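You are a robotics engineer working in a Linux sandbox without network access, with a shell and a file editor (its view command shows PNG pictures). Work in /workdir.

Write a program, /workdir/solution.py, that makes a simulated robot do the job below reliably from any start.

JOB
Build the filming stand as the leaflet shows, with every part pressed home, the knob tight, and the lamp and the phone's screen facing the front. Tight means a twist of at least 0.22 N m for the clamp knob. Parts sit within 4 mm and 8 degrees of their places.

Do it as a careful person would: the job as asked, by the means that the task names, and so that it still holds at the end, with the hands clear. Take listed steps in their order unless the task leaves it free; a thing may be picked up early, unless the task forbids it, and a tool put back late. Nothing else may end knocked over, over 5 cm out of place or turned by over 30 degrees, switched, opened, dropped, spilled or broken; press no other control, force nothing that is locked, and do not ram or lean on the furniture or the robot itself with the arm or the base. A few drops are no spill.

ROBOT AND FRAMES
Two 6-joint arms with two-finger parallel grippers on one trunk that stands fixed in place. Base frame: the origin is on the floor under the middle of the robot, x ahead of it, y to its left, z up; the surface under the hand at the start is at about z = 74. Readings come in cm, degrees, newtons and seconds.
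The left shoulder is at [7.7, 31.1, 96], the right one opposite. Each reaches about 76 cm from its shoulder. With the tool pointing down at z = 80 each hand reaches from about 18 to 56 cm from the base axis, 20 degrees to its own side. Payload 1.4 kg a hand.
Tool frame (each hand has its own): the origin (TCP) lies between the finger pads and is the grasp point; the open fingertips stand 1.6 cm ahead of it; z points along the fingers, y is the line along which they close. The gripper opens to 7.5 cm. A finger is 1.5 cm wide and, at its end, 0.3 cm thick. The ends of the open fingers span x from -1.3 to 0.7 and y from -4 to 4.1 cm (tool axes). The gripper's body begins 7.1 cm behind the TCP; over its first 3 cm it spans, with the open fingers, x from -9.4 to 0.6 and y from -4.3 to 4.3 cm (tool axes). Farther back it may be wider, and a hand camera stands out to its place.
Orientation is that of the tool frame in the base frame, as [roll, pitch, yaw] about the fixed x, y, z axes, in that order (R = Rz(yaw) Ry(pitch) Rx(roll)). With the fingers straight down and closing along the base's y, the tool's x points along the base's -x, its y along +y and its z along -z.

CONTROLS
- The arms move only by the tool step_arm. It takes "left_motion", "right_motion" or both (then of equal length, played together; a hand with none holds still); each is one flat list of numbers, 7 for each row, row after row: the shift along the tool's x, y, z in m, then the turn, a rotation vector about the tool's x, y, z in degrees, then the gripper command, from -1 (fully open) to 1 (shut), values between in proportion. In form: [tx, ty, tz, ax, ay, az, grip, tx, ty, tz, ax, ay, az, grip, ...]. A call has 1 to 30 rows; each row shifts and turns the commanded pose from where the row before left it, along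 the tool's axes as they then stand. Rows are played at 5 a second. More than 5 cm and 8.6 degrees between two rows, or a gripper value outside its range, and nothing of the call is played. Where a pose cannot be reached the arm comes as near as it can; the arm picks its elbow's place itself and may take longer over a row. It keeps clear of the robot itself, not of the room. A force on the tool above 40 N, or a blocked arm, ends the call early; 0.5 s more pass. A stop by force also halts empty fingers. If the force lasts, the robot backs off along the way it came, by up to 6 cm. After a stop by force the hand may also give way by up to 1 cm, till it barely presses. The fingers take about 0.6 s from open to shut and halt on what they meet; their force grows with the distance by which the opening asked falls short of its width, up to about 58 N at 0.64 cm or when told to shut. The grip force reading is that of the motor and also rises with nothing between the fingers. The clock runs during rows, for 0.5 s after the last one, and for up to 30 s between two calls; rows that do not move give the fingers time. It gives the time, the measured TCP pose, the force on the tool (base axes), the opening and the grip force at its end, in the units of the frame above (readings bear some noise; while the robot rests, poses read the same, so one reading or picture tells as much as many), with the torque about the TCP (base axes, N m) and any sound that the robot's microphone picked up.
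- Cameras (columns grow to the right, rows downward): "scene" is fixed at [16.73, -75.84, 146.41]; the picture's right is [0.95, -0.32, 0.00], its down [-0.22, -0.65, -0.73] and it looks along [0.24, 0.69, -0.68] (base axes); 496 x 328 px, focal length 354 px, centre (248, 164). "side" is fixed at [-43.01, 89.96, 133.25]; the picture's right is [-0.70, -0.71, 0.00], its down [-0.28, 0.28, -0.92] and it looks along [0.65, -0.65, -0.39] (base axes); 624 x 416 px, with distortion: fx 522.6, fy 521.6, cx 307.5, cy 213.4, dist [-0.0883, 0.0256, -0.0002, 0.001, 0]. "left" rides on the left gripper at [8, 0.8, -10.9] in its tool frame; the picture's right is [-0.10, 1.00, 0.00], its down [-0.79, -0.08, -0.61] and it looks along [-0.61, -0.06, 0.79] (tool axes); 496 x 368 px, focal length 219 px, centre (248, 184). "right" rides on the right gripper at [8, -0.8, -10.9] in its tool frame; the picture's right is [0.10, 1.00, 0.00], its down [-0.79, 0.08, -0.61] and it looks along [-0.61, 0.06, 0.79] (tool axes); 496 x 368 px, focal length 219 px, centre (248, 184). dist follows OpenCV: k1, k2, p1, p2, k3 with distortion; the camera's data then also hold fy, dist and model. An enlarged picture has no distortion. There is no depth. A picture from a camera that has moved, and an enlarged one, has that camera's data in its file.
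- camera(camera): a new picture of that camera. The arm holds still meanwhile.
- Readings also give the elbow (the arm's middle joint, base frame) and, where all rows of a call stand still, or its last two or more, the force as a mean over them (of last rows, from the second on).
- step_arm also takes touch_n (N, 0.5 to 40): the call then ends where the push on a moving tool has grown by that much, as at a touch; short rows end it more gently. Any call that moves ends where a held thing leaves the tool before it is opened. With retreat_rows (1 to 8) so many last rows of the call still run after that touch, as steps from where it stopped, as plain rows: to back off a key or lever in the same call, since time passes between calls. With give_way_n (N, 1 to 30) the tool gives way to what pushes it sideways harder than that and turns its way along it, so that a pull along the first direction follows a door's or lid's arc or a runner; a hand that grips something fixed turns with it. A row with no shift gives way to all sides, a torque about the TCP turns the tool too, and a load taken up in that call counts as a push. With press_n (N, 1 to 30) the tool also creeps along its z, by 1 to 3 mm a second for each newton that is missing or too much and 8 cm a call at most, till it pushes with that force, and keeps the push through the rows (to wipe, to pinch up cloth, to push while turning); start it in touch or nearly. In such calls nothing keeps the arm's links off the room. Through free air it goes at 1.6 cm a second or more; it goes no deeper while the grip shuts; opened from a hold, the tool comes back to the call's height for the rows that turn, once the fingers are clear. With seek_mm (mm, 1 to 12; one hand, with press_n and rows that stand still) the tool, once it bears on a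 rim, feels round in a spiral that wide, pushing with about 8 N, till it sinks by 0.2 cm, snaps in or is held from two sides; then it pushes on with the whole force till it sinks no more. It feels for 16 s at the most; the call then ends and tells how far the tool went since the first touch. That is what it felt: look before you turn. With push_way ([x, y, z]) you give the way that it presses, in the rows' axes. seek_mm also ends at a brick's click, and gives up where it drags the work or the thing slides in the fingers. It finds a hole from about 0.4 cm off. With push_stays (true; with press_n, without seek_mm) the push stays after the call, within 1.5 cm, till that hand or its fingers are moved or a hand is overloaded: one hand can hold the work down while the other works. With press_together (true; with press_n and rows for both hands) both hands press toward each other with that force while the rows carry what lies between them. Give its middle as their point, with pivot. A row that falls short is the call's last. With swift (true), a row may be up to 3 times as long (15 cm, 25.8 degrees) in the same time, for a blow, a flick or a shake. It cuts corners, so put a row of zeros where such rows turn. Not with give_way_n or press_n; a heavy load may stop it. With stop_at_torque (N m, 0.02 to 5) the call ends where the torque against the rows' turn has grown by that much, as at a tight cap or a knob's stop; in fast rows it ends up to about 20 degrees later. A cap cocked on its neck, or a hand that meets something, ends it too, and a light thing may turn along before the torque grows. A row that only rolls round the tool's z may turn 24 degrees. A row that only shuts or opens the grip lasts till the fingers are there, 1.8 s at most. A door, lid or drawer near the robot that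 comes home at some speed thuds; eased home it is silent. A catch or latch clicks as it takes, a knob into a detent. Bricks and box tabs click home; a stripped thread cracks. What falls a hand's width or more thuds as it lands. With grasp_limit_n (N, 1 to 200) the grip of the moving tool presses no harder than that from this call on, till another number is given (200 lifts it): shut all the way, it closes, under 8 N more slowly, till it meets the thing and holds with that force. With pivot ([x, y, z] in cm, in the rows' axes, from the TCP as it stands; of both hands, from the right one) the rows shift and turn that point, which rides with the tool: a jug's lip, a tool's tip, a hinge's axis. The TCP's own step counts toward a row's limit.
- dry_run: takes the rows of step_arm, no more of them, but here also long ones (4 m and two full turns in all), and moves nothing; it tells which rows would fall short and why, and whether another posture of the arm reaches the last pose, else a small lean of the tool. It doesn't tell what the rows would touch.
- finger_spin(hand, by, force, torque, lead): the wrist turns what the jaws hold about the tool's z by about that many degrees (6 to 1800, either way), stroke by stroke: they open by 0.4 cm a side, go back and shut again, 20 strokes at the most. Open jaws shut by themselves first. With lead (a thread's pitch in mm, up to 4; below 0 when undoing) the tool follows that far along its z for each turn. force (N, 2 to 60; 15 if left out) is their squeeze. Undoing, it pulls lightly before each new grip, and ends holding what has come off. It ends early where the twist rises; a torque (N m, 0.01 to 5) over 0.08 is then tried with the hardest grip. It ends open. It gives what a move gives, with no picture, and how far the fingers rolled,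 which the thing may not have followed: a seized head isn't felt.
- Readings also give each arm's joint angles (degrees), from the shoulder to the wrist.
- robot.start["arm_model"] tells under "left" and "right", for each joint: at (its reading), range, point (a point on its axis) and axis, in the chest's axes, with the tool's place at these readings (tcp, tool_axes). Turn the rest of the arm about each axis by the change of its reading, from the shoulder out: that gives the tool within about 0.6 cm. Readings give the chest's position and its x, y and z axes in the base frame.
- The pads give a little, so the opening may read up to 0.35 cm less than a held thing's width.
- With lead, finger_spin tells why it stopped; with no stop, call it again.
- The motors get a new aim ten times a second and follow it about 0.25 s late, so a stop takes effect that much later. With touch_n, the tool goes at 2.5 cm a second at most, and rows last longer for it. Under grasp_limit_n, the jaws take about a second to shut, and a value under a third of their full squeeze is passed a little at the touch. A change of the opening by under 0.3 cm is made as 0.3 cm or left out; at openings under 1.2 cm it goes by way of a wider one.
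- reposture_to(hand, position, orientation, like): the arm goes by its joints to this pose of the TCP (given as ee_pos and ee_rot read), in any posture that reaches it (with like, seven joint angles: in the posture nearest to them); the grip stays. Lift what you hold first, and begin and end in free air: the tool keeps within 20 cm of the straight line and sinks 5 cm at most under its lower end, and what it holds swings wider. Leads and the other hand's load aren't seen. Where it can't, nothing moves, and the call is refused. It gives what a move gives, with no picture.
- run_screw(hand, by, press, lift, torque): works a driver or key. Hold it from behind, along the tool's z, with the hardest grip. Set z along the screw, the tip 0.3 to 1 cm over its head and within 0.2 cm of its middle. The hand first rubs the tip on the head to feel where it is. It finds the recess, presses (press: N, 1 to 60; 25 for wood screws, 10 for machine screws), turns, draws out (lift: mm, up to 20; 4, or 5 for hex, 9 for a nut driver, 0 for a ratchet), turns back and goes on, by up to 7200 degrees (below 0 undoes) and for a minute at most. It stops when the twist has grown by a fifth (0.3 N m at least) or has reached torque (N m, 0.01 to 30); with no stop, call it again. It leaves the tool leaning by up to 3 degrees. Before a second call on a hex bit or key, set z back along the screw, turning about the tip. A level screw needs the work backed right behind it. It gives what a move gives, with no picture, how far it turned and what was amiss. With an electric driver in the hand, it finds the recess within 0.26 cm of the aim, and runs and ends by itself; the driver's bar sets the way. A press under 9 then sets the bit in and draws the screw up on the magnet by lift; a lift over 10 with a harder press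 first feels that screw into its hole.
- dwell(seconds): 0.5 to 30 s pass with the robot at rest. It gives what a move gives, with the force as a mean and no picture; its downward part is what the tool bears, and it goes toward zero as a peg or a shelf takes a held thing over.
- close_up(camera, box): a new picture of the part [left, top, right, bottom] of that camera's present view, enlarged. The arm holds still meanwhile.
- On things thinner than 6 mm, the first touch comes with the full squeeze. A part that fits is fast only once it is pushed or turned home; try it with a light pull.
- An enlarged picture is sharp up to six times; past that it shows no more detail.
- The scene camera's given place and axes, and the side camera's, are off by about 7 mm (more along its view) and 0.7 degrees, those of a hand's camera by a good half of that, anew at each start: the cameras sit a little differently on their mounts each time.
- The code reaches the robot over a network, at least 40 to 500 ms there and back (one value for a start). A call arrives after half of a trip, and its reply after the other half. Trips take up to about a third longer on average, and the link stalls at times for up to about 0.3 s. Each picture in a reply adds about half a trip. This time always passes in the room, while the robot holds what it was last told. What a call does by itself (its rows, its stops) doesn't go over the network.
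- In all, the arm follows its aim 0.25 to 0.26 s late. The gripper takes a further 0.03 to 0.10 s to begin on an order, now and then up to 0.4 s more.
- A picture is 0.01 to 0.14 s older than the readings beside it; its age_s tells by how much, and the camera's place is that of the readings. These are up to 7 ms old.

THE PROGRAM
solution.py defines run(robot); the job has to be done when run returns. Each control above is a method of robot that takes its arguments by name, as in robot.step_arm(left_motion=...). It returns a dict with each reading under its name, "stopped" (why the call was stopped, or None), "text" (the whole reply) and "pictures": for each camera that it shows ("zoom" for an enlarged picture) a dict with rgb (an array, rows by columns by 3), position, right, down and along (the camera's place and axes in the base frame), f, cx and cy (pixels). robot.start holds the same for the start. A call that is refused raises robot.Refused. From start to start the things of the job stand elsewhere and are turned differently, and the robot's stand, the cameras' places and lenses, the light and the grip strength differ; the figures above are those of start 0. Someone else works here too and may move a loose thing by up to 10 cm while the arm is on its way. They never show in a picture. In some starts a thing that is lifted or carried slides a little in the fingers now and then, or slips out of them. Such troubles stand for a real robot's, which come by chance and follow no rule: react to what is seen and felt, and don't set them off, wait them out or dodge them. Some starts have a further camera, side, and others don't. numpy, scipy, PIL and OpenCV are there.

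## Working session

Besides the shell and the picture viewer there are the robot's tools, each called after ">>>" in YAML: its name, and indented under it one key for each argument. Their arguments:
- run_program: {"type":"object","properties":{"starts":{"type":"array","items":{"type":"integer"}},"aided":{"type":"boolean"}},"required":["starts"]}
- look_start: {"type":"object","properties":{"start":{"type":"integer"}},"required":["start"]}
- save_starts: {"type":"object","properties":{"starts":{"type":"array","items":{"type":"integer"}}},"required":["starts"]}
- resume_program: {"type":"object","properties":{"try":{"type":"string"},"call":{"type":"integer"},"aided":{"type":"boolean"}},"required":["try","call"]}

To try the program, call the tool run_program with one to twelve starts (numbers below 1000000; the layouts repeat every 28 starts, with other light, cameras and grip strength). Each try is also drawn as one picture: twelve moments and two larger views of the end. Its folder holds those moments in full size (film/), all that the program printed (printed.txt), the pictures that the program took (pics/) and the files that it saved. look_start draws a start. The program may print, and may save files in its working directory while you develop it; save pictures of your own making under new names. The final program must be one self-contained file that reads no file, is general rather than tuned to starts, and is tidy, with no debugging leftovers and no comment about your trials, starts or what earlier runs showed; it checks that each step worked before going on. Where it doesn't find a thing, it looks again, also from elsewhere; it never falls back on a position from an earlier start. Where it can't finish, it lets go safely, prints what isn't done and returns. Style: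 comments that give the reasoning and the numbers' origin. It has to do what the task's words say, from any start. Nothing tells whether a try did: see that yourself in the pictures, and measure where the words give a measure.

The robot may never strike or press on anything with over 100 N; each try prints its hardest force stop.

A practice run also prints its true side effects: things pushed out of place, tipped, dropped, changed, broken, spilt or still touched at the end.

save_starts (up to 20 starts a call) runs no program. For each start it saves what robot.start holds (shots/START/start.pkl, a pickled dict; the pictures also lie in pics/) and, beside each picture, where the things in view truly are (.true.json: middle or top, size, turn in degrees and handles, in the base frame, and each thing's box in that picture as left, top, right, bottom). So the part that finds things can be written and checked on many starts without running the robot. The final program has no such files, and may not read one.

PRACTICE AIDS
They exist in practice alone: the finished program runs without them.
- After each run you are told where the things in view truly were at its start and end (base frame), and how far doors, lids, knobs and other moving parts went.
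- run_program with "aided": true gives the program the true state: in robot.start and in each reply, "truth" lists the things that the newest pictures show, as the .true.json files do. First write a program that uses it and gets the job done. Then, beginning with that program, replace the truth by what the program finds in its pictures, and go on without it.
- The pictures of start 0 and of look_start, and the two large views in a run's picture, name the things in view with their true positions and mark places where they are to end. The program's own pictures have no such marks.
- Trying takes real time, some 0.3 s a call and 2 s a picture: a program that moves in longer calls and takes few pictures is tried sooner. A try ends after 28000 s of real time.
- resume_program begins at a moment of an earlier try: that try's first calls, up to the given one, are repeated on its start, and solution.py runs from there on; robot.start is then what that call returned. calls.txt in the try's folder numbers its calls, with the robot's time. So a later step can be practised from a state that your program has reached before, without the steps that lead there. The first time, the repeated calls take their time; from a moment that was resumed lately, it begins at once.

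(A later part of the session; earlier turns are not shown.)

```bash
cd /workdir && cat src/a_geom.py src/b_vision.py
```

```text
import functools
import itertools
import math

import cv2
import numpy as np
from scipy.spatial import ConvexHull, cKDTree

cv2.setNumThreads(1)

# --------------------------------------------------------------------------------------
# Rigid motions. Lengths are in cm, angles in degrees unless a name says otherwise.
# --------------------------------------------------------------------------------------
X, Y, Z = np.eye(3)


def unit(v):
    return v / np.maximum(np.linalg.norm(v, axis=-1, keepdims=True), 1e-12)


def norm(v):
    return float(np.linalg.norm(v))


def rot(vector):
    """Rotation matrix of a rotation vector in radians."""
    return cv2.Rodrigues(np.asarray(vector, float))[0]


def rotations(vectors):
    """Rotation matrices of many rotation vectors (radians)."""
    K = cross(np.eye(3), unit(vectors)[:, None])
    angle = np.linalg.norm(vectors, axis=1)[:, None, None]
    return np.eye(3) + np.sin(angle) * K + (1 - np.cos(angle)) * K @ K


def rotvec(R):
    """Rotation vector (radians) of a matrix; exact for small angles too."""
    skew = np.array([R[2, 1] - R[1, 2], R[0, 2] - R[2, 0], R[1, 0] - R[0, 1]]) / 2
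    if norm(skew) < 1e-3 and np.trace(R) > 0:
        return skew
    return cv2.Rodrigues(np.ascontiguousarray(R, float))[0].ravel()


def pose(R=np.eye(3), p=(0, 0, 0)):
    T = np.eye(4)
    T[:3, :3], T[:3, 3] = R, p
    return T


def shift(x=0.0, y=0.0, z=0.0):
    return pose(p=(x, y, z))


def turn(axis, degrees):
    return pose(rot(np.asarray(axis, float) * math.radians(degrees)))


def inv(T):
    return np.linalg.inv(T)


def apply(T, points):
    """Points moved by one pose, or by each of many."""
    return np.asarray(points) @ np.swapaxes(T[..., :3, :3], -1, -2) + (T[:3, 3] if T.ndim == 2 else T[..., None, :3, 3])


def nudge(T, twist):
    """T shifted by twist[:3] and turned about its own origin by twist[3:] (outer axes, radians)."""
    return pose(rot(twist[3:]) @ T[:3, :3], T[:3, 3] + twist[:3])


def between(A, B):
    """The twist for which nudge(A, twist) is B."""
    return np.r_[B[:3, 3] - A[:3, 3], rotvec(B[:3, :3] @ A[:3, :3].T)]


def apart(A, B):
    """Distance and angle between two poses."""
    twist = between(A, B)
    return norm(twist[:3]), math.degrees(norm(twist[3:]))


def slide(A, B, count):
    """Poses from A to B on a straight line, both ends included."""
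    twist = between(A, B)
    return np.array([nudge(A, twist * k / count) for k in range(count + 1)])


def about(point, motion):
    """A motion given round the origin, carried out round another point."""
    return shift(*point) @ motion @ shift(*-np.asarray(point, float))


def swing(a, b):
    """The shortest turn that takes direction a to direction b."""
    axis = cross(a, b)
    axis = axis if norm(axis) > 1e-6 else cross(a, X if abs(a[0]) < 0.9 else Y)
    return pose(rot(unit(axis) * math.atan2(norm(cross(a, b)), a @ b)))


def lever(arm):
    """Turns a twist about one point into the same twist about a point that much further on."""
    L = np.eye(6)
    L[:3, 3:] = cross(np.eye(3), np.asarray(arm, float)).T
    return L


def heading(v):
    return math.degrees(math.atan2(v[1], v[0]))


def cross(a, b):
    return a[..., [1, 2, 0]] * b[..., [2, 0, 1]] - a[..., [2, 0, 1]] * b[..., [1, 2, 0]]


def spread(*sigmas):
    """Covariance of a twist from three sigmas in cm and three in degrees."""
    return np.diag(np.r_[sigmas[:3], np.radians(sigmas[3:])] ** 2)


# --------------------------------------------------------------------------------------
# Shapes: unions of convex solids, with points along their edges to match in pictures.
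# --------------------------------------------------------------------------------------
class Solid:
    """The convex hull of some corners, with a colour and the radius of its rounded edges."""

    def __init__(self, corners, colour, radius=0.0):
        self.corners, self.colour, self.radius = np.asarray(corners, float), colour, radius
        hull = ConvexHull(self.corners)
        self.planes = hull.equations[np.unique(hull.equations.round(4) + 0.0, axis=0, return_index=True)[1]]
        self.edges, self.triangles = [], list(zip(self.corners[hull.simplices], hull.equations[:, :3]))
        for i, (facet, others) in enumerate(zip(hull.simplices, hull.neighbors)):
            for k, j in enumerate(others):
                n1, n2 = hull.equations[i, :3], hull.equations[j, :3]
                if i < j and n1 @ n2 < 0.9995:
                    self.edges.append((*self.corners[np.delete(facet, k)], n1, n2))


def box(wide, deep, z0, z1, colour, at=(0, 0), radius=0.0):
    return [Solid([(at[0] + i * wide / 2, at[1] + j * deep / 2, z)
                   for i in (-1, 1) for j in (-1, 1) for z in (z0, z1)], colour, radius)]


def walls(outer, inner, z0, z1, colour, at=(0, 0)):
    """Four mitred walls round a rectangular hole."""
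    ring = [(-1, -1), (1, -1), (1, 1), (-1, 1), (-1, -1)]
    return [Solid([(at[0] + i * w / 2, at[1] + j * d / 2, z) for i, j in pair for w, d in (outer, inner)
                   for z in (z0, z1)], colour) for pair in zip(ring, ring[1:])]


def lathe(profile, colour, at=(0, 0), sides=24):
    """A convex body of revolution from (radius, height) pairs."""
    angles = (np.arange(sides) + 0.5) * 2 * math.pi / sides
    return [Solid([(at[0] + r * math.cos(a), at[1] + r * math.sin(a), z) for r, z in profile for a in angles], colour)]


def moved(solids, T):
    return [Solid(apply(T, s.corners), s.colour, s.radius) for s in solids]


def surface(solids, spacing):
    """Points on the outside of some solids, their normals and their colours; corners and edges come first."""
    rows = []
    for index, solid in enumerate(solids):
        for corners, normal in solid.triangles:
            n = math.ceil(1.5 * np.linalg.norm(corners - corners[[1, 2, 0]], axis=1).max() / spacing)
            weights = np.array([(i, j, n - i - j) for i in range(n + 1) for j in range(n + 1 - i)]) / n
            points = weights @ corners
            faces = (np.abs(points @ solid.planes[:, :3].T + solid.planes[:, 3]) < 1e-3).sum(1)
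            rows.append(np.c_[points, np.tile(np.r_[normal, index], (len(points), 1)), np.minimum(faces, 3)])
    rows = np.vstack(rows)
    rows = rows[np.argsort(-rows[:, 7], kind="stable")]
    for solid in solids:
        rows = rows[((rows[:, :3] + 0.01 * rows[:, 3:6]) @ solid.planes[:, :3].T + solid.planes[:, 3]).max(1) > 1e-3]
    tree, covered, keep = cKDTree(rows[:, :3]), np.zeros(len(rows), bool), []
    for i in range(len(rows)):
        if not covered[i]:
            keep.append(i)
            covered[tree.query_ball_point(rows[i, :3], 0.75 * spacing)] = True
    return rows[keep, :3], rows[keep, 3:6], np.array([solids[int(i)].colour for i in rows[keep, 6]])


class Shape:
    def __init__(self, solids, step=0.12, trusted=lambda points: True):
        """step: the spacing of the edge points, or None for a shape that only hides or blocks. trusted: which of them to keep."""
        self.solids, self.step = solids, step
        self.planes = np.vstack([s.planes for s in solids])
        self.first = np.cumsum([0] + [len(s.planes) for s in solids[:-1]])
        self.corners = np.vstack([s.corners for s in solids])
        self.low, self.high = self.corners.min(0), self.corners.max(0)
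        self.middle = (self.low + self.high) / 2
        self.reach = float(np.linalg.norm(self.corners - self.middle, axis=1).max())
        if step:
            self._sample_edges(trusted)

    def depths(self, points):
        """Signed distance (a lower bound outside) of each point to each solid."""
        return np.maximum.reduceat(points @ self.planes[:, :3].T + self.planes[:, 3], self.first, axis=-1)

    def distance(self, points):
        return self.depths(points).min(-1)

    def _sample_edges(self, trusted):
        rows = []
        for index, solid in enumerate(self.solids):
            for a, b, n1, n2 in solid.edges:
                length = norm(b - a)
                margin = min(solid.radius + 0.3 * self.step, length / 2)
                count = max(1, round((length - 2 * margin) / self.step))
                for t in margin + (np.arange(count) + 0.5) / count * (length - 2 * margin):
                    rows.append(np.r_[a + (b - a) * t / length, (b - a) / length, n1, n2, solid.radius, index])
        rows = np.array(rows)
        # An edge of one solid is an edge of the whole only where the material round it
        # is neither all solid nor a flat face of one colour.
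        point, along, n1 = rows[:, :3], rows[:, 3:6], rows[:, 6:9]
        angles = (np.arange(16) + 0.37) * math.pi / 8
        ring = point[:, None] + 0.012 * (np.cos(angles)[:, None] * n1[:, None]
                                         + np.sin(angles)[:, None] * cross(along, n1)[:, None])
        inside = self.depths(ring) < 0
        filled = inside.any(2).sum(1)
        own = inside[np.arange(len(rows)), :, rows[:, 13].astype(int)].sum(1)
        colours = np.array([s.colour for s in self.solids])
        mixed = (inside.any(1) & (colours[None] != colours[rows[:, 13].astype(int), None])).any(1)
        rows = rows[(filled < 16) & ((filled != 8) | (own == filled) | mixed) & trusted(point)]
        joined = (self.depths(rows[:, :3]) < 0.005).sum(1) > 1
        # Where solids meet, the edge is sharp and its own two faces say nothing of what is seen.
        rows[joined, 12] = 0
        self.point, self.along, self.n1, self.n2 = rows[:, :3], rows[:, 3:6], rows[:, 6:9], rows[:, 9:12]
        self.radius, self.joined = rows[:, 12], joined
        self.colour = colours[rows[:, 13].astype(int)]
        self.crease = (self.n1 * self.n2).sum(1) < 0.87

    def hides(self, points, eye, slack=0.03):
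        """Which points have this shape between them and the eye (all in the shape's frame)."""
        ray = eye - points
        length = np.linalg.norm(ray, axis=1, keepdims=True)
        height = points @ self.planes[:, :3].T + self.planes[:, 3]
        slope = (ray / length) @ self.planes[:, :3].T
        slope[np.abs(slope) < 1e-9] = 1e-9
        t = -height / slope
        enter = np.maximum.reduceat(np.where(slope < 0, t, -1e9), self.first, axis=1)
        leave = np.minimum.reduceat(np.where(slope > 0, t, 1e9), self.first, axis=1)
        return (np.minimum(leave, length) - np.maximum(enter, 0) > slack).any(1)

    def outline(self, eye, stride=1):
        """Edge points seen from the eye: places, directions, outward normals of the silhouette, indices."""
        i = np.arange(0, len(self.point), stride)
        sight = eye - self.point[i]
        front1, front2 = (sight * self.n1[i]).sum(1) > 0, (sight * self.n2[i]).sum(1) > 0
        rim = front1 != front2
        keep = rim | (front1 & self.crease[i] & (self.radius[i] < 0.15))
        i, sight, rim = i[keep], sight[keep], rim[keep]
        keep = ~self.hides(self.point[i], eye)
        i, sight, rim = i[keep], sight[keep], rim[keep]
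        mean = self.n1[i] + self.n2[i]
        out = unit(cross(self.along[i], sight))
        out *= np.where((out * mean).sum(1) < 0, -1, 1)[:, None]
        # A rounded edge shows as the silhouette of a cylinder that lies inside the sharp corner.
        points = self.point[i] + self.radius[i, None] * (np.where(rim[:, None], out, unit(mean)) - mean)
        return points, self.along[i], out * (rim & ~self.joined[i])[:, None], i
from a_geom import *

# --------------------------------------------------------------------------------------
# Pictures, and fitting a shape's edges to them.
# --------------------------------------------------------------------------------------
class View:
    """A picture with its pinhole data and the camera's pose."""

    def __init__(self, picture, camera, covers=(), balls=()):
        self.rgb = picture["rgb"]
        self.f, self.centre = picture["f"], np.array([picture["cx"], picture["cy"]]) - 0.5
        self.size = np.array(self.rgb.shape[1::-1])
        self.camera = camera
        self.covers = list(covers)  # (shape, pose in the camera's frame) of the hand and its load
        self.balls = balls          # (centre, radius) of the arms' links

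    def project(self, points):
        local = apply(inv(self.camera), points)
        return local[..., :2] / np.maximum(local[..., 2:], 0.5) * self.f + self.centre

    def ground(self, pixels, height):
        """Where the pixels' rays meet level planes."""
        rays = np.concatenate([(pixels - self.centre) / self.f, np.ones(pixels.shape[:-1] + (1,))], -1) @ self.camera[:3, :3].T
        return self.camera[:3, 3] + rays * ((height - self.camera[2, 3]) / np.minimum(rays[..., 2], -0.02))[..., None]

    def holds(self, pixels, margin=3):
        return ((pixels > margin) & (pixels < self.size - 1 - margin)).all(-1)

    @functools.lru_cache(8)
    def smooth(self, sigma):
        return cv2.GaussianBlur(self.rgb.astype(np.float32), (0, 0), sigma)

    def sample(self, pixels, sigma):
        grid = np.asarray(pixels, np.float32)
        return cv2.remap(self.smooth(sigma), grid[..., 0], grid[..., 1], cv2.INTER_LINEAR,
                         borderMode=cv2.BORDER_REPLICATE)

    def unhidden(self, points, others):
        """Which points lie in the picture and behind neither the hand nor the other things."""
        eye = self.camera[:3, 3]
        seen = self.holds(self.project(points)) & ((points - eye) @ self.camera[:3, 2] > 2)
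        for centre, radius in self.balls:
            seen &= ((np.linalg.norm(cross(unit(points - eye), centre - eye), axis=1) > radius)
                     | ((points - eye) @ (centre - eye) < (centre - eye) @ (centre - eye)))
        for shape, T in [(s, self.camera @ T) for s, T in self.covers] + list(others):
            rays = points[seen] - eye
            middle = apply(T, shape.middle) - eye
            near = np.flatnonzero(seen)[np.linalg.norm(cross(unit(rays), middle), axis=1) < shape.reach]
            if len(near):
                back = inv(T)
                seen[near] = ~shape.hides(apply(back, points[near]), apply(back, eye), 0.1)
        return seen


class Edges:
    """For the edge points of posed shapes in one view: the picture's edges that lie across them."""

    PEAKS = 5

    def __init__(self, view, items, others, search, gap):
        """search: how far to look to either side (pixels); gap: spacing of the points (pixels)."""
        self.view = view
        eye = view.camera[:3, 3]
        parts = []
        for k, (shape, T) in enumerate(items):
            scale = view.f / max(norm(apply(T, shape.middle) - eye), 5)
            points, along, out, index = shape.outline(apply(inv(T), eye), max(1, round(gap / scale / shape.step)))
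            points = apply(T, points)
            seen = view.unhidden(points, list(others) + items[:k] + items[k + 1:])
            dark = np.isin(shape.colour[index], ("black", "dark"))
            parts.append(np.c_[points, along @ T[:3, :3].T, out @ T[:3, :3].T, dark, np.full(len(index), k), index][seen])
        rows = np.vstack(parts)
        pixels = view.project(rows[:, :3])
        tangent = view.project(rows[:, :3] + 0.01 * rows[:, 3:6]) - pixels
        # Edges that run almost along the line of sight are too short to measure.
        keep = np.linalg.norm(tangent, axis=1) * np.linalg.norm(rows[:, :3] - eye, axis=1) > 0.003 * view.f
        rows, self.pixels, tangent = rows[keep], pixels[keep], unit(tangent[keep])
        self.points, self.item, self.index = rows[:, :3], rows[:, 10].astype(int), rows[:, 11].astype(int)
        self.normal = tangent[:, ::-1] * (1, -1)
        self.count = len(rows)
        if self.count:
            outward = ((view.project(self.points + 0.01 * rows[:, 6:9]) - self.pixels) * self.normal).sum(1)
            self.rim = np.abs(rows[:, 6:9]).sum(1) > 0
            self._find(tangent, np.sign(outward) * rows[:, 9], search, gap)

    def _find(self, tangent, brighter, search, gap):
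        pitch = 1 if search <= 30 else 2
        steps = np.arange(-int(search / pitch) - 2, int(search / pitch) + 3) * pitch
        line = self.pixels[:, None] + steps[:, None] * self.normal[:, None]
        sigma = 0.8 * pitch
        # Three parallel lines average the grain away along the edge.
        colours = sum(self.view.sample(line + k * min(gap / 3, 2.5) * tangent[:, None], sigma) for k in (-1, 0, 1)) / 3
        slope = colours[:, 2:] - colours[:, :-2]
        size = np.sqrt((slope ** 2).mean(2))
        left, mid, right = size[:, :-2], size[:, 1:-1], size[:, 2:]
        # An edge counts in full when it stands well above the grain and above 6 % of the brightness.
        floor = 2.5 * np.percentile(size, 35) + 0.06 * colours[:, 2:-2].mean(2)
        strength = mid ** 2 / (mid ** 2 + floor ** 2) * ((mid > left) & (mid >= right))
        # Sharpening puts a faint fringe beside every strong edge.
        strength *= np.minimum(1, (mid / (0.5 * cv2.dilate(size, np.ones((1, 7), np.uint8))[:, 1:-1] + 1e-6)) ** 2)
        strength *= self.view.holds(line[:, 2:-2], 1)
        # A black part's silhouette is seldom brighter than what lies behind it.
        strength *= np.where(slope[:, 1:-1].sum(2) * brighter[:, None] < 0, 0.4, 1)
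        place = steps[2:-2] + pitch * 0.5 * (left - right) / np.minimum(left - 2 * mid + right, -1e-6)
        best = np.argsort(-strength, axis=1)[:, :max(self.PEAKS, int(search / 4))]
        self.strength = np.take_along_axis(strength, best, 1)
        self.offset = np.where(self.strength > 0, np.take_along_axis(place, best, 1), 1e3)

    def jacobian(self, pivot):
        """Pixels that each point moves across its edge for a twist about the pivot."""
        view = self.view
        local = apply(inv(view.camera), self.points)
        across = np.c_[self.normal, -(self.normal * local[:, :2]).sum(1) / local[:, 2]] * (view.f / local[:, 2:])
        across = across @ view.camera[:3, :3].T
        return np.c_[across, cross(self.points - pivot, across)]


def match(offset, strength, moved, sigma):
    """Weight and residual of the picture edge that best explains each point."""
    residual = offset - moved[:, None]
    weight = strength * np.exp(-0.5 * (residual / sigma[:, None]) ** 2)
    best = weight.argmax(1)[:, None]
    return np.take_along_axis(weight, best, 1)[:, 0], np.take_along_axis(residual, best, 1)[:, 0]


class Fit:
    """A fitted pose, with its covariance, the pictures' share of the information, and its support."""

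    def __init__(self, T, cov, information, support, count):
        self.T, self.cov, self.information, self.support, self.count = T, cov, information, support, count


RANDOM = np.random.default_rng(1)


def explore(J, offset, strength, mean, cov, blur):
    """The twist under the prior that puts most points on edges, by sampling ever closer round the best."""
    pick = RANDOM.permutation(len(J))[:260]
    J, offset, strength, blur = J[pick], offset[pick], strength[pick], blur[pick]
    root, precision = np.linalg.cholesky(cov), np.linalg.inv(cov)
    swing = np.linalg.norm(J @ root, axis=1)
    rows = np.arange(len(J))
    leaders = np.array([np.zeros(6), mean])
    for scale, count, keep in ((1.0, 700, 10), (0.4, 500, 6), (0.15, 300, 1)):
        sigma = np.maximum(0.3 * scale * swing, blur)
        cell = sigma / 1.5
        grid = np.arange(-40, 41)[None, :, None] * cell[:, None, None]
        table = (strength[:, None] * np.exp(-0.5 * ((grid - offset[:, None]) / sigma[:, None, None]) ** 2)).max(2)
        trials = leaders[np.arange(count) % len(leaders)]
        trials[len(leaders):] += scale * RANDOM.standard_normal((count - len(leaders), 6)) @ root.T
        cells = np.clip(np.rint(trials @ J.T / cell), -40, 40).astype(int) + 40
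        score = table[rows, cells].mean(1) - 0.004 * (((trials - mean) @ precision) * (trials - mean)).sum(1)
        leaders = trials[np.argsort(-score)[:keep]]
    return leaders[0]


def fit(views, items, T0, cov, others=(), start=None, rounds=3, wide=True):
    """Fit the pose of a rigid group of (shape, pose in the group) to views; prior T0 with covariance cov.

    wide: search the whole prior first; otherwise only descend from the start.
    """
    T = T0 if start is None else start
    precision = np.linalg.inv(cov)
    root = np.linalg.cholesky(cov)
    extent = max(norm(apply(P, s.middle)) + s.reach for s, P in items)
    doubt = math.sqrt(np.trace(cov[:3, :3])) + 0.6 * extent * math.sqrt(np.trace(cov[3:, 3:]))
    result = Fit(T, cov, np.zeros((6, 6)), 0.0, 0)
    for stage in range(rounds):
        searching = wide and stage == 0
        found = []
        for view in views:
            scale = view.f / max(min(norm(apply(T @ P, s.middle) - view.camera[:3, 3]) for s, P in items), 8)
            search = np.clip(2 * doubt * scale, 8, 90) if searching else np.clip(0.25 * scale, 6, 14)
            edges = Edges(view, [(s, T @ P) for s, P in items], others, search, 4 if scale < 15 else 6)
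            if edges.count:
                # The shapes are true to about 0.2 mm, and an edge is found to about 0.7 pixels.
                found.append((edges, np.full(edges.count, math.hypot(0.7, 0.02 * scale))))
        if sum(e.count for e, _ in found) < 8:
            return Fit(T, cov, np.zeros((6, 6)), 0.0, 0)
        J = np.vstack([e.jacobian(T[:3, 3]) for e, _ in found])
        peaks = max(e.offset.shape[1] for e, _ in found)
        offset, strength = (np.vstack([np.pad(getattr(e, name), ((0, 0), (0, peaks - e.offset.shape[1]))) for e, _ in found])
                            for name in ("offset", "strength"))
        blur = np.concatenate([b for _, b in found])
        mean = between(T, T0)
        twist = explore(J, offset, strength, mean, cov, 1.5 * blur) if searching else np.zeros(6)
        # Neighbouring points share their errors, so many points count as some 40 independent ones.
        share = min(1.0, 40 * len(found) ** 0.5 / len(J))
        for widen in (3, 3, 2, 2, 1.5, 1.5, 1.5) if stage < rounds - 1 else (2, 1.5, 1.5, 1.5, 1.5):
            weight, residual = match(offset, strength, J @ twist, widen * blur)
            weighted = J.T * (share * weight / (0.6 * blur) ** 2)
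            information = weighted @ J
            twist = twist + np.linalg.solve(information + precision, weighted @ residual + precision @ (mean - twist))
        T = nudge(T, twist)
        result = Fit(T, np.linalg.inv(information + precision), information, float(weight.mean()), len(J))
    return result
```

```bash
cd /workdir && cat src/c_kinematics.py src/d_parts.py src/e_belief.py
```

```text
from b_vision import *

# --------------------------------------------------------------------------------------
# The arms' geometry, from robot.start["arm_model"]. Both arms are alike once joints 1, 5
# and 6 of the left one are counted the other way round, and joint 5 from its middle.
# --------------------------------------------------------------------------------------
SIDES = {"left": 1, "right": -1}
FOOT, SHOULDER, UPPER_ARM, FOREARM, WRIST, TOOL = (6, 30, 96), 2.0, 26.4, (-6.0, 24.5), 7.4, (4.4, 16.62)
LINKS = [shift(SHOULDER), shift(z=UPPER_ARM), shift(FOREARM[0], 0, FOREARM[1]), shift(z=WRIST), np.eye(4),
         shift(TOOL[0], 0, TOOL[1])]
AXES = (2, 1, 1, 1, 0, 2)
# Joint 1 and joint 3 are held to less than their range: clear of the trunk and of the stretched elbow.
LOW, HIGH = np.array([-110, -60, 28, -88, -88, -118.0]), np.array([110, 110, 170, 88, 88, 118.0])


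def foot(side):
    return np.array(FOOT, float) * (1, SIDES[side], 1)


def chain(q, side):
    """Frames of the six links and of the tool, for one row of joint angles or many."""
    q = np.radians(q)
    T, frames = pose(p=foot(side)), []
    for j, (axis, link) in enumerate(zip(AXES, LINKS)):
        a, b = (axis + 1) % 3, (axis + 2) % 3
        joint = np.tile(np.eye(4), q.shape[:-1] + (1, 1))
        joint[..., a, a] = joint[..., b, b] = np.cos(q[..., j])
        joint[..., b, a] = np.sin(q[..., j])
        joint[..., a, b] = -joint[..., b, a]
        frames.append(T @ joint)
        T = frames[-1] @ link
    return np.stack(frames + [T], -3)


def forward(q, side):
    return chain(q, side)[..., 6, :, :]


def inverse(T, side):
    """Joint angles for one tool pose or many (elbow up); a pose too far off gives a straight elbow."""
    wrist = T[..., :3, 3] - T[..., :3, 0] * TOOL[0] - T[..., :3, 2] * TOOL[1] - foot(side)
    q1 = np.arctan2(wrist[..., 1], wrist[..., 0])
    c, s = np.cos(q1)[..., None], np.sin(q1)[..., None]
    radial, sideways = c * T[..., 0, :3] + s * T[..., 1, :3], c * T[..., 1, :3] - s * T[..., 0, :3]
    pitch = np.arctan2(radial[..., 2], T[..., 2, 2]) % (2 * math.pi)
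    r = np.hypot(wrist[..., 0], wrist[..., 1]) - SHOULDER - WRIST * np.sin(pitch)
    z = wrist[..., 2] - WRIST * np.cos(pitch)
    fore = math.hypot(*FOREARM)
    bend = np.arccos(np.clip((r * r + z * z - UPPER_ARM ** 2 - fore ** 2) / (2 * UPPER_ARM * fore), -1, 1))
    q2 = np.arctan2(r, z) - np.arctan2(fore * np.sin(bend), UPPER_ARM + fore * np.cos(bend))
    q3 = bend - math.atan2(*FOREARM)
    q5, q6 = -np.arcsin(np.clip(sideways[..., 2], -1, 1)), np.arctan2(sideways[..., 0], sideways[..., 1])
    return np.degrees(np.stack([q1, q2, q3, pitch - q2 - q3, q5, q6], -1))


def leeway(q):
    """Degrees left to the nearest joint limit; below zero, the pose is out of reach."""
    return np.minimum(q - LOW, HIGH - q).min(-1)


def joint_axes(frames):
    return np.stack([frames[..., j, :3, axis] for j, axis in enumerate(AXES)], -2)


def joint_twists(frames, point):
    """Columns: the twist about the point that one degree of each joint gives."""
    axes = joint_axes(frames)
    return np.c_[cross(axes, point - frames[:6, :3, 3]), axes].T * math.pi / 180


def torques(frames, point, force):
    """N m on each joint from a force (N) at a point."""
    return (joint_axes(frames) * cross(point[..., None, :] - frames[..., :6, :3, 3], np.asarray(force, float))).sum(-1) / 100


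def gravity_torques(frames, load=0.0):
    """N m on each joint, from rough link masses (link, centre, kg) and a load at the TCP."""
    masses = [(1, (0, 0, 13), 1.3), (2, (-5, 0, 12), 1.0), (3, (0, 0, 6), 0.5), (6, (-3, 0, -12), 0.9), (6, (0, 0, 0), load)]
    return sum(torques(frames, frames[..., link, :3, :] @ np.r_[centre, 1], -9.81 * mass * Z) * (np.arange(6) <= link)
               for link, centre, mass in masses)


def euler_pose(position, angles):
    return shift(*position) @ turn(Z, angles[2]) @ turn(Y, angles[1]) @ turn(X, angles[0])


def euler_angles(T):
    return np.degrees([math.atan2(T[2, 1], T[2, 2]), -math.asin(T[2, 0]), math.atan2(T[1, 0], T[0, 0])])
from c_kinematics import *

# --------------------------------------------------------------------------------------
# The kit. Sizes are measured from enlarged pictures, to about 0.2 mm. Each thing's frame has
# its origin in the middle of its underside, z up as it sits in the stand, the front at -y.
# --------------------------------------------------------------------------------------
TABLE, BOARD = 74.0, 74.6  # heights of the table top and of the work board on it
PAD = 0.7                  # the middle of a grip lies this far ahead of the TCP, 0.8 cm from the fingertips


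class Kind:
    """A sort of thing: its look, a plainer body for clearance, and how it can rest and be held.

    turns: its symmetry about z. rests: the directions of its own that can point down, of which
    the first few (steady) are safe to put it down on. grips: (middle, closing axis, width, cost).
    """

    def __init__(self, name, solids, body=None, turns=1, rests=(-Z,), steady=1, grips=(), mass=0.03, soft=False):
        self.name, self.turns, self.grips, self.mass, self.soft = name, turns, grips, mass, soft
        size = np.ptp(np.vstack([s.corners for s in solids]), axis=0).max()
        self.shape, self.body = Shape(solids, 0.12 if size < 30 else 0.5), Shape(body or solids, None)
        self.symmetries = np.array([turn(Z, 360 * k / turns) for k in range(turns)])
        self.rests = [swing(unit(np.array(down, float)), -Z) for down in rests]
        self.rests = [shift(*-apply(R, self.shape.middle)[:2], -apply(R, self.shape.corners)[:, 2].min()) @ R
                      for R in self.rests]
        self.steady = self.rests[:steady]

    def probes(self):
        return surface(self.body.solids, max(0.6, self.body.reach / 9))[0]

    def skin(self):
        return surface(self.body.solids, 0.4)[0]


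def both_ways(middle, width, cost=0.0):
    return [(middle, X, width, cost), (middle, Y, width, cost)]


def all_round(height, width):
    return [((0, 0, height), turn(Z, angle)[:3, 0], width, 0.0) for angle in range(0, 180, 15)]


def stand_arm(name, length, colour):
    bar = box(length - 2.89, 1.76, 0, 1.57, colour, ((length + 0.51) / 2, 0))
    return Kind(name, walls((3.39, 3.39), (2.11, 2.11), 0, 2, colour) + bar
                + walls((2.38, 2.38), (1.29, 1.29), 0, 1.99, colour, (length, 0)),
                box(3.4, 3.4, 0, 2, colour) + bar + box(2.4, 2.4, 0, 2, colour, (length, 0)),
                rests=[-Z, Z, (0.5 / length, 1, 0), (0.5 / length, -1, 0)], steady=4,
                grips=[((0, 0, 1.25), Y, 3.4, 0), ((3.9, 0, 1.15), Y, 1.76, 1.5), ((3.9, 0, 0.8), Z, 1.57, 3),
                       ((length, 0, 1.25), Y, 2.4, 4)])


def holed(wide, deep, holes):
    """A wooden block with the mouths of its holes (x, y, width, depth) drawn on top."""
    return box(wide, deep, 0, 2.2, "wood") + [box(w, d, 2.2, 2.21, "hole", (x, y))[0] for x, y, w, d in holes]


PEG = box(1.19, 1.19, 0, 1.4, "black", radius=0.05)
SOCKET, FRAME = (0, 2.5), (6.8, -3.4)

BASE = Kind("base", box(20, 14, 0, 1.2, "dark", radius=0.2) + walls((3.78, 3.78), (2.1, 2.1), 1.2, 3.4, "dark", SOCKET)
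            + walls((3.8, 5.6), (3.2, 5.0), 1.2, 1.79, "dark", FRAME) + box(6.05, 1.82, 1.2, 1.22, "white", (-5.49, -5.4)),
            box(20, 14, 0, 1.2, "dark") + box(3.8, 3.8, 1.2, 3.4, "dark", SOCKET) + box(3.8, 5.6, 1.2, 1.8, "dark", FRAME),
            grips=both_ways((*SOCKET, 2.4), 3.8), mass=1.4)
REMOTE = Kind("shutter remote", box(3.0, 4.8, 0, 1.56, "white", radius=0.28) + lathe([(0.91, 1.56), (0.91, 1.6)], "red"),
              box(3.0, 4.8, 0, 1.6, "white"), turns=2, rests=[-Z, X, Z], steady=2,
              grips=[((0, 0, 1.55), X, 3.0, 0), ((0, 0, 1.55), Y, 4.8, 0.5), ((0, 0, 1.1), X, 3.0, 0.5)])
COLUMN = Kind("column", box(1.95, 1.95, 0, 2.2, "metal") + box(3.17, 3.17, 2.2, 2.56, "metal")
              + box(1.95, 1.95, 2.56, 13.78, "metal") + lathe([(0.4, 13.78), (0.4, 15.6)], "metal", sides=12),
              box(1.96, 1.96, 0, 15.6, "metal") + box(3.2, 3.2, 2.2, 2.6, "metal"),
              turns=4, rests=[(1, 0, 0.054), -Z], mass=0.15,
              grips=[g for z, cost in ((1.1, 1.5), (4, 0.8), (6, 0.3), (8, 0), (10, 0.2), (12.4, 0.6)) for g in both_ways((0, 0, z), 2.0, cost)])
SLEEVE = Kind("sleeve", walls((3.17, 3.17), (2.11, 2.11), 0, 1.8, "black"), box(3.2, 3.2, 0, 1.8, "black"),
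              turns=4, rests=[-Z, X], grips=both_ways((0, 0, 1.2), 3.2))
SHORT_ARM, LONG_ARM = stand_arm("short arm", 7.5, "red"), stand_arm("long arm", 11.5, "blue")
MEDIUM_ARM = stand_arm("medium arm", 8.0, "yellow")
KNOB = Kind("clamp knob", lathe([(1.81, 0), (1.81, 1.79), (1.61, 1.99)], "black")
            + lathe([(0.45, -0.01), (0.45, 0)], "hole", sides=12),
            lathe([(1.87, 0), (1.87, 2.0)], "black", sides=12), turns=24, rests=[-Z, X, Z], steady=2, grips=all_round(1.2, 3.6))
CRADLE = Kind("cradle", PEG + box(15.6, 1.78, 1.4, 1.73, "light") + walls((15.6, 1.78), (15.0, 1.01), 1.73, 3.39, "light"),
              PEG + box(15.6, 1.8, 1.4, 3.4, "light"), turns=2, rests=[Y, Z], mass=0.05,
              grips=[((x, 0, 2.6), Y, 1.8, (x / 4) ** 2) for x in (0, -2.5, 2.5, -5, 5, -6.8, 6.8)]
              + [((x, 0, 2.4), Z, 2.0, (x / 4) ** 2) for x in (-2.6, 2.6, -3.8, 3.8, -5.5, 5.5)])
LAMP = Kind("lamp", PEG + box(2.18, 2.18, 1.4, 2.0, "black", radius=0.08) + box(6.4, 1.94, 2.0, 6.6, "black", radius=0.3)
            + box(5.8, 0.04, 2.28, 6.29, "led", (0, -0.99)),
            PEG + box(2.2, 2.2, 1.4, 2.0, "black") + box(6.4, 2.0, 2.0, 6.6, "black"),
            rests=[(0, 1, 0.02), (0, -1, 0.02), X, -X, Z], steady=2, mass=0.08,
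            grips=[((0, 0, 4.6), Y, 2.0, 0), ((0, 0, 5.5), Y, 2.0, 0.2), ((0, 0, 4.3), X, 6.4, 0.6), ((0, 0, 5.2), X, 6.4, 0.7),
                   ((0, 0, 3.2), X, 6.4, 0.7), ((2.2, 0, 4.3), Z, 4.6, 1.2), ((-2.2, 0, 4.3), Z, 4.6, 1.2), ((0, 0, 1.7), X, 2.2, 1.5)])
MICROPHONE = Kind("microphone", PEG + box(2.2, 2.2, 1.4, 2.59, "black", radius=0.08)
                  + lathe([(0.8, 2.59), (0.8, 5.95), (0.65, 6.1)], "metal"),
                  PEG + box(2.2, 2.2, 1.4, 2.6, "black") + lathe([(0.85, 2.6), (0.85, 6.1)], "metal", sides=8),
                  turns=4, rests=[(1, 0, 0.088)],
                  grips=both_ways((0, 0, 2.3), 2.2) + both_ways((0, 0, 1.9), 2.2, 0.3) + both_ways((0, 0, 4.0), 1.6, 0.4)
                  + both_ways((0, 0, 5.1), 1.6, 0.6))
PHONE = Kind("phone", box(14.8, 0.88, 0, 7.1, "purple", radius=0.35) + box(14.1, 0.02, 0.35, 6.75, "black", (0, -0.45)),
             box(14.8, 0.9, 0, 7.1, "purple"), rests=[Y, -Y], steady=0, mass=0.19,
             grips=[((x, 0, z), Y, 0.9, (x / 2.5) ** 2 + 0.2 * (z < 5)) for x in (0, -2, 2, -4, 4) for z in (5.4, 4.0)]
             + [((x, y, 3.55), Z, 7.1, 8) for x in (-2.5, 2.5) for y in (-0.5, 0.5)])
WINDSCREEN = Kind("windscreen", lathe([(1.48, 0), (1.645, 0.6), (1.645, 2.8), (1.31, 3.59), (0.59, 4.0)], "orange"),
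                  lathe([(1.62, 0), (1.62, 3.2), (1.0, 4.0)], "orange", sides=12), turns=24, rests=[X, -Z], steady=2,
                  grips=all_round(1.3, 3.1) + all_round(2.5, 3.1), mass=0.005, soft=True)
PHONE_BLOCK = Kind("phone block", holed(7, 18, [(-2, 0, 1.06, 15.2), (1.8, 0, 1.36, 1.36)]), box(7, 18, 0, 2.2, "wood"))
# The phone hides much of its block, so at first the two are sought as one.
PHONE_IN_BLOCK = Kind("phone in its block", PHONE_BLOCK.shape.solids + box(0.88, 14.8, 2.2, 7.55, "phone", (-2, 0), 0.35))
PARTS_BLOCK = Kind("parts block", holed(11, 19, [(-3, 7, 2.16, 2.16), (3, 0, 1.36, 1.36), (-3, -6, 1.36, 1.36)]),
                   box(11, 19, 0, 2.2, "wood"))
LEAFLET = Kind("leaflet", box(42, 0.1, 0, 29.7, "white"), box(44, 2, -1, 30.7, "white"), rests=[(0, 0.5, -0.866)])
WORK_BOARD = Kind("work board", box(84, 35, 0, 0.6, "mat"), turns=2)


# --------------------------------------------------------------------------------------
# The hand, in the tool frame, from the description and from pictures of it.
# --------------------------------------------------------------------------------------
def finger(side, opening, tip=1.33, grow=0.0):
    """Two wedges; the tips close a little ahead of the roots."""
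    rings = [[(x, side * y, z) for x, y in ((front + grow, inner), (back - grow, inner),
                                             (front + grow, opening / 2 + thick + grow),
                                             (back - grow, opening / 2 + 0.8 * thick + grow))]
             for z, front, back, thick in ((tip, 0.62, -0.5, 0.29), (-1.2, 0.6, -2.9, 0.76), (-5.6, 0.8, -6.6, 2.39))
             for inner in [opening / 2 - 0.035 + 0.05 * (1.33 - z) - grow / 2]]
    return [Solid(rings[0] + rings[1], "black"), Solid(rings[1] + rings[2], "black")]


PALM = (box(10.2, 8.8, -9.5, -7.1, "black", (-4.4, 0)) + lathe([(3.2, -19), (3.2, -9.5)], "black", (-4.4, 0), 8)
        + box(9.6, 2.4, -13.0, -11.6, "black", (3.3, 0)) + box(3.6, 4.6, -14.2, -10.4, "black", (9.3, 0)))


@functools.lru_cache(None)
def hand_outline(opening, camera):
    """What the hand hides; its own camera is left out when that camera is the one that looks."""
    roots = box(9.3, opening + 4.9, -7.1, -5.6, "black", (-3.85, 0))
    return Shape(finger(1, opening, 1.42, 0.09) + finger(-1, opening, 1.42, 0.09) + roots + PALM[:4 if camera else 2], None)


def hand_probes():
    """Small balls (x, y, z, radius, side) that cover the shut hand; side says which way a ball goes on opening."""
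    tip, wedge = finger(1, 0, 1.5, 0.04)
    root = box(9.3, 2.2, -7.1, -5.6, "black", (-3.85, 1.3))
    rows = [np.c_[points * (1, side, 1), np.full(len(points), radius), np.full(len(points), side)]
            for solids, spacing, radius in (([tip], 0.7, 0.0), ([wedge] + root, 1.6, 0.3))
            for points in [surface(solids, spacing)[0]] for side in (1, -1)]
    palm = surface([Solid(s.corners - 0.3 * np.sign(s.corners - s.corners.mean(0)), "black") for s in PALM], 1.6)[0]
    return np.vstack(rows + [np.c_[palm, np.full(len(palm), 0.6), np.zeros(len(palm))]])


HAND = hand_probes()


def hand_points(opening):
    """The middles of these balls at one opening, or at each of many."""
    return HAND[:, :3] + np.multiply.outer(np.asarray(opening) / 2, np.outer(HAND[:, 4], Y))


# Larger balls (link, centre, radius) for the whole arm; link 6 is the tool.
ARM_BALLS = ([(1, (0, 0, z), 5.0) for z in (2, 9, 16, 24)] + [(2, (-5.5, 0, z), 4.8) for z in (3, 10, 17, 24)]
             + [(3, (0, 0, 6), 4.8), (3, (-4, 0, 7), 4.0)]
             + [(6, centre, radius) for centre, radius in (((-4.4, 0, -15), 4.0), ((-6, 0, -7), 6.0), ((-2, 0, -7), 6.0),
                                                           ((-1, 0, -1.5), 4.2), ((3, 0, -12.3), 2.0), ((9.3, 0, -12.3), 2.8))])
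BALL_RADII = np.array([radius for _, _, radius in ARM_BALLS])
LINK_BALLS = sum(link < 6 for link, _, _ in ARM_BALLS)
FINGER_BALL = LINK_BALLS + 3


def arm_balls(frames):
    return np.stack([frames[..., link, :3, :3] @ np.array(centre, float) + frames[..., link, :3, 3]
                     for link, centre, _ in ARM_BALLS], -2)


# The beam, the shoulders and the pole, with the margin that the robot keeps from them (found with dry_run).
TRUNK = Shape(box(32.8, 87, 79.3, 85.9, "black") + box(12, 12, 85, 170, "black")
              + [lathe([(6.2, 85), (6.2, 100)], "black", foot(side)[:2], 12)[0] for side in SIDES], None)
from d_parts import *

# --------------------------------------------------------------------------------------
# What is known, and how well. The arms read some degrees off and the cameras sit askew, so
# one Kalman filter holds their errors together with the places of all things. Each picture
# then corrects whichever of them is most in doubt.
# --------------------------------------------------------------------------------------
class Belief:
    def __init__(self):
        self.x, self.P = np.zeros(0), np.zeros((0, 0))

    def add(self, cov):
        """New variables; returns their slot."""
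        slot = slice(len(self.x), len(self.x) + len(cov))
        self.x, self.P = np.pad(self.x, (0, len(cov))), np.pad(self.P, (0, len(cov)))
        self.P[slot, slot] = cov
        return slot

    def zeros(self):
        return np.zeros((6, len(self.x)))

    def covariance(self, H):
        return H @ self.P @ H.T

    def define(self, slot, H, noise):
        """Let a slot's error be H times the present errors, plus some noise."""
        shared, own = H @ self.P, self.covariance(H) + noise
        self.x[slot], self.P[slot], self.P[:, slot] = 0, shared, shared.T
        self.P[slot, slot] = own

    def fade(self, slot, keep, cov):
        """Let a slot forget part of its value and tend back to its first covariance."""
        self.x[slot] *= keep
        self.P[slot] *= keep
        self.P[:, slot] *= keep
        self.P[slot, slot] += (1 - keep ** 2) * cov

    def update(self, H, information, evidence, floor):
        """Take in a measurement of H x in information form; it is never trusted beyond the floor."""
        gain = self.P @ H.T @ inv(np.eye(len(H)) + information @ (self.covariance(H) + floor))
        self.x += gain @ evidence
        self.P -= gain @ information @ H @ self.P
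        self.P = (self.P + self.P.T) / 2


def turned(T):
    """Carries a twist from a frame's own axes to its parent's."""
    return np.kron(np.eye(2), T[:3, :3])


class Room:
    """The parent of all frames that ride on nothing."""

    def __init__(self):
        self.belief, self.T = Belief(), np.eye(4)

    def jacobian(self, point):
        return self.belief.zeros()


class Frame:
    """A pose in a parent frame, known but for a small twist."""

    def __init__(self, parent, local, cov):
        self.belief, self.parent, self.anchor = parent.belief, parent, local
        self.slot = self.belief.add(cov)

    @property
    def local(self):
        return nudge(self.anchor, self.belief.x[self.slot])

    @property
    def T(self):
        return self.parent.T @ self.local

    def jacobian(self, point):
        """The twist about a point in the room that each of the filter's variables gives this frame."""
        H = self.parent.jacobian(point)
        H[:, self.slot] += lever(point - self.T[:3, 3]) @ turned(self.parent.T)
        return H

    def reset(self, parent, local, cov):
        """Start anew from a pose in a parent frame."""
        self.parent, self.anchor = parent, local
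        self.belief.define(self.slot, self.belief.zeros(), cov)

    def hand_to(self, parent):
        """Ride on another frame from now on, from the same pose and with the same doubts."""
        T = self.T
        H = turned(parent.T).T @ (self.jacobian(T[:3, 3]) - parent.jacobian(T[:3, 3]))
        self.belief.define(self.slot, H, 0)
        self.parent, self.anchor = parent, inv(parent.T) @ T

    def loosen(self, cov):
        """It may have moved in its parent frame by this much."""
        self.belief.P[self.slot, self.slot] += cov


class Thing(Frame):
    def __init__(self, kind, parent, local, cov):
        super().__init__(parent, local, cov)
        self.kind, self.name, self.shape = kind, kind.name, kind.shape
        self.checked = False  # seen from near since it last may have moved
        self.tumbled = False  # it has fallen, and may lie any way up

    @property
    def middle(self):
        return apply(self.T, self.kind.shape.middle)

    @property
    def corners(self):
        return apply(self.T, self.kind.body.corners)
```

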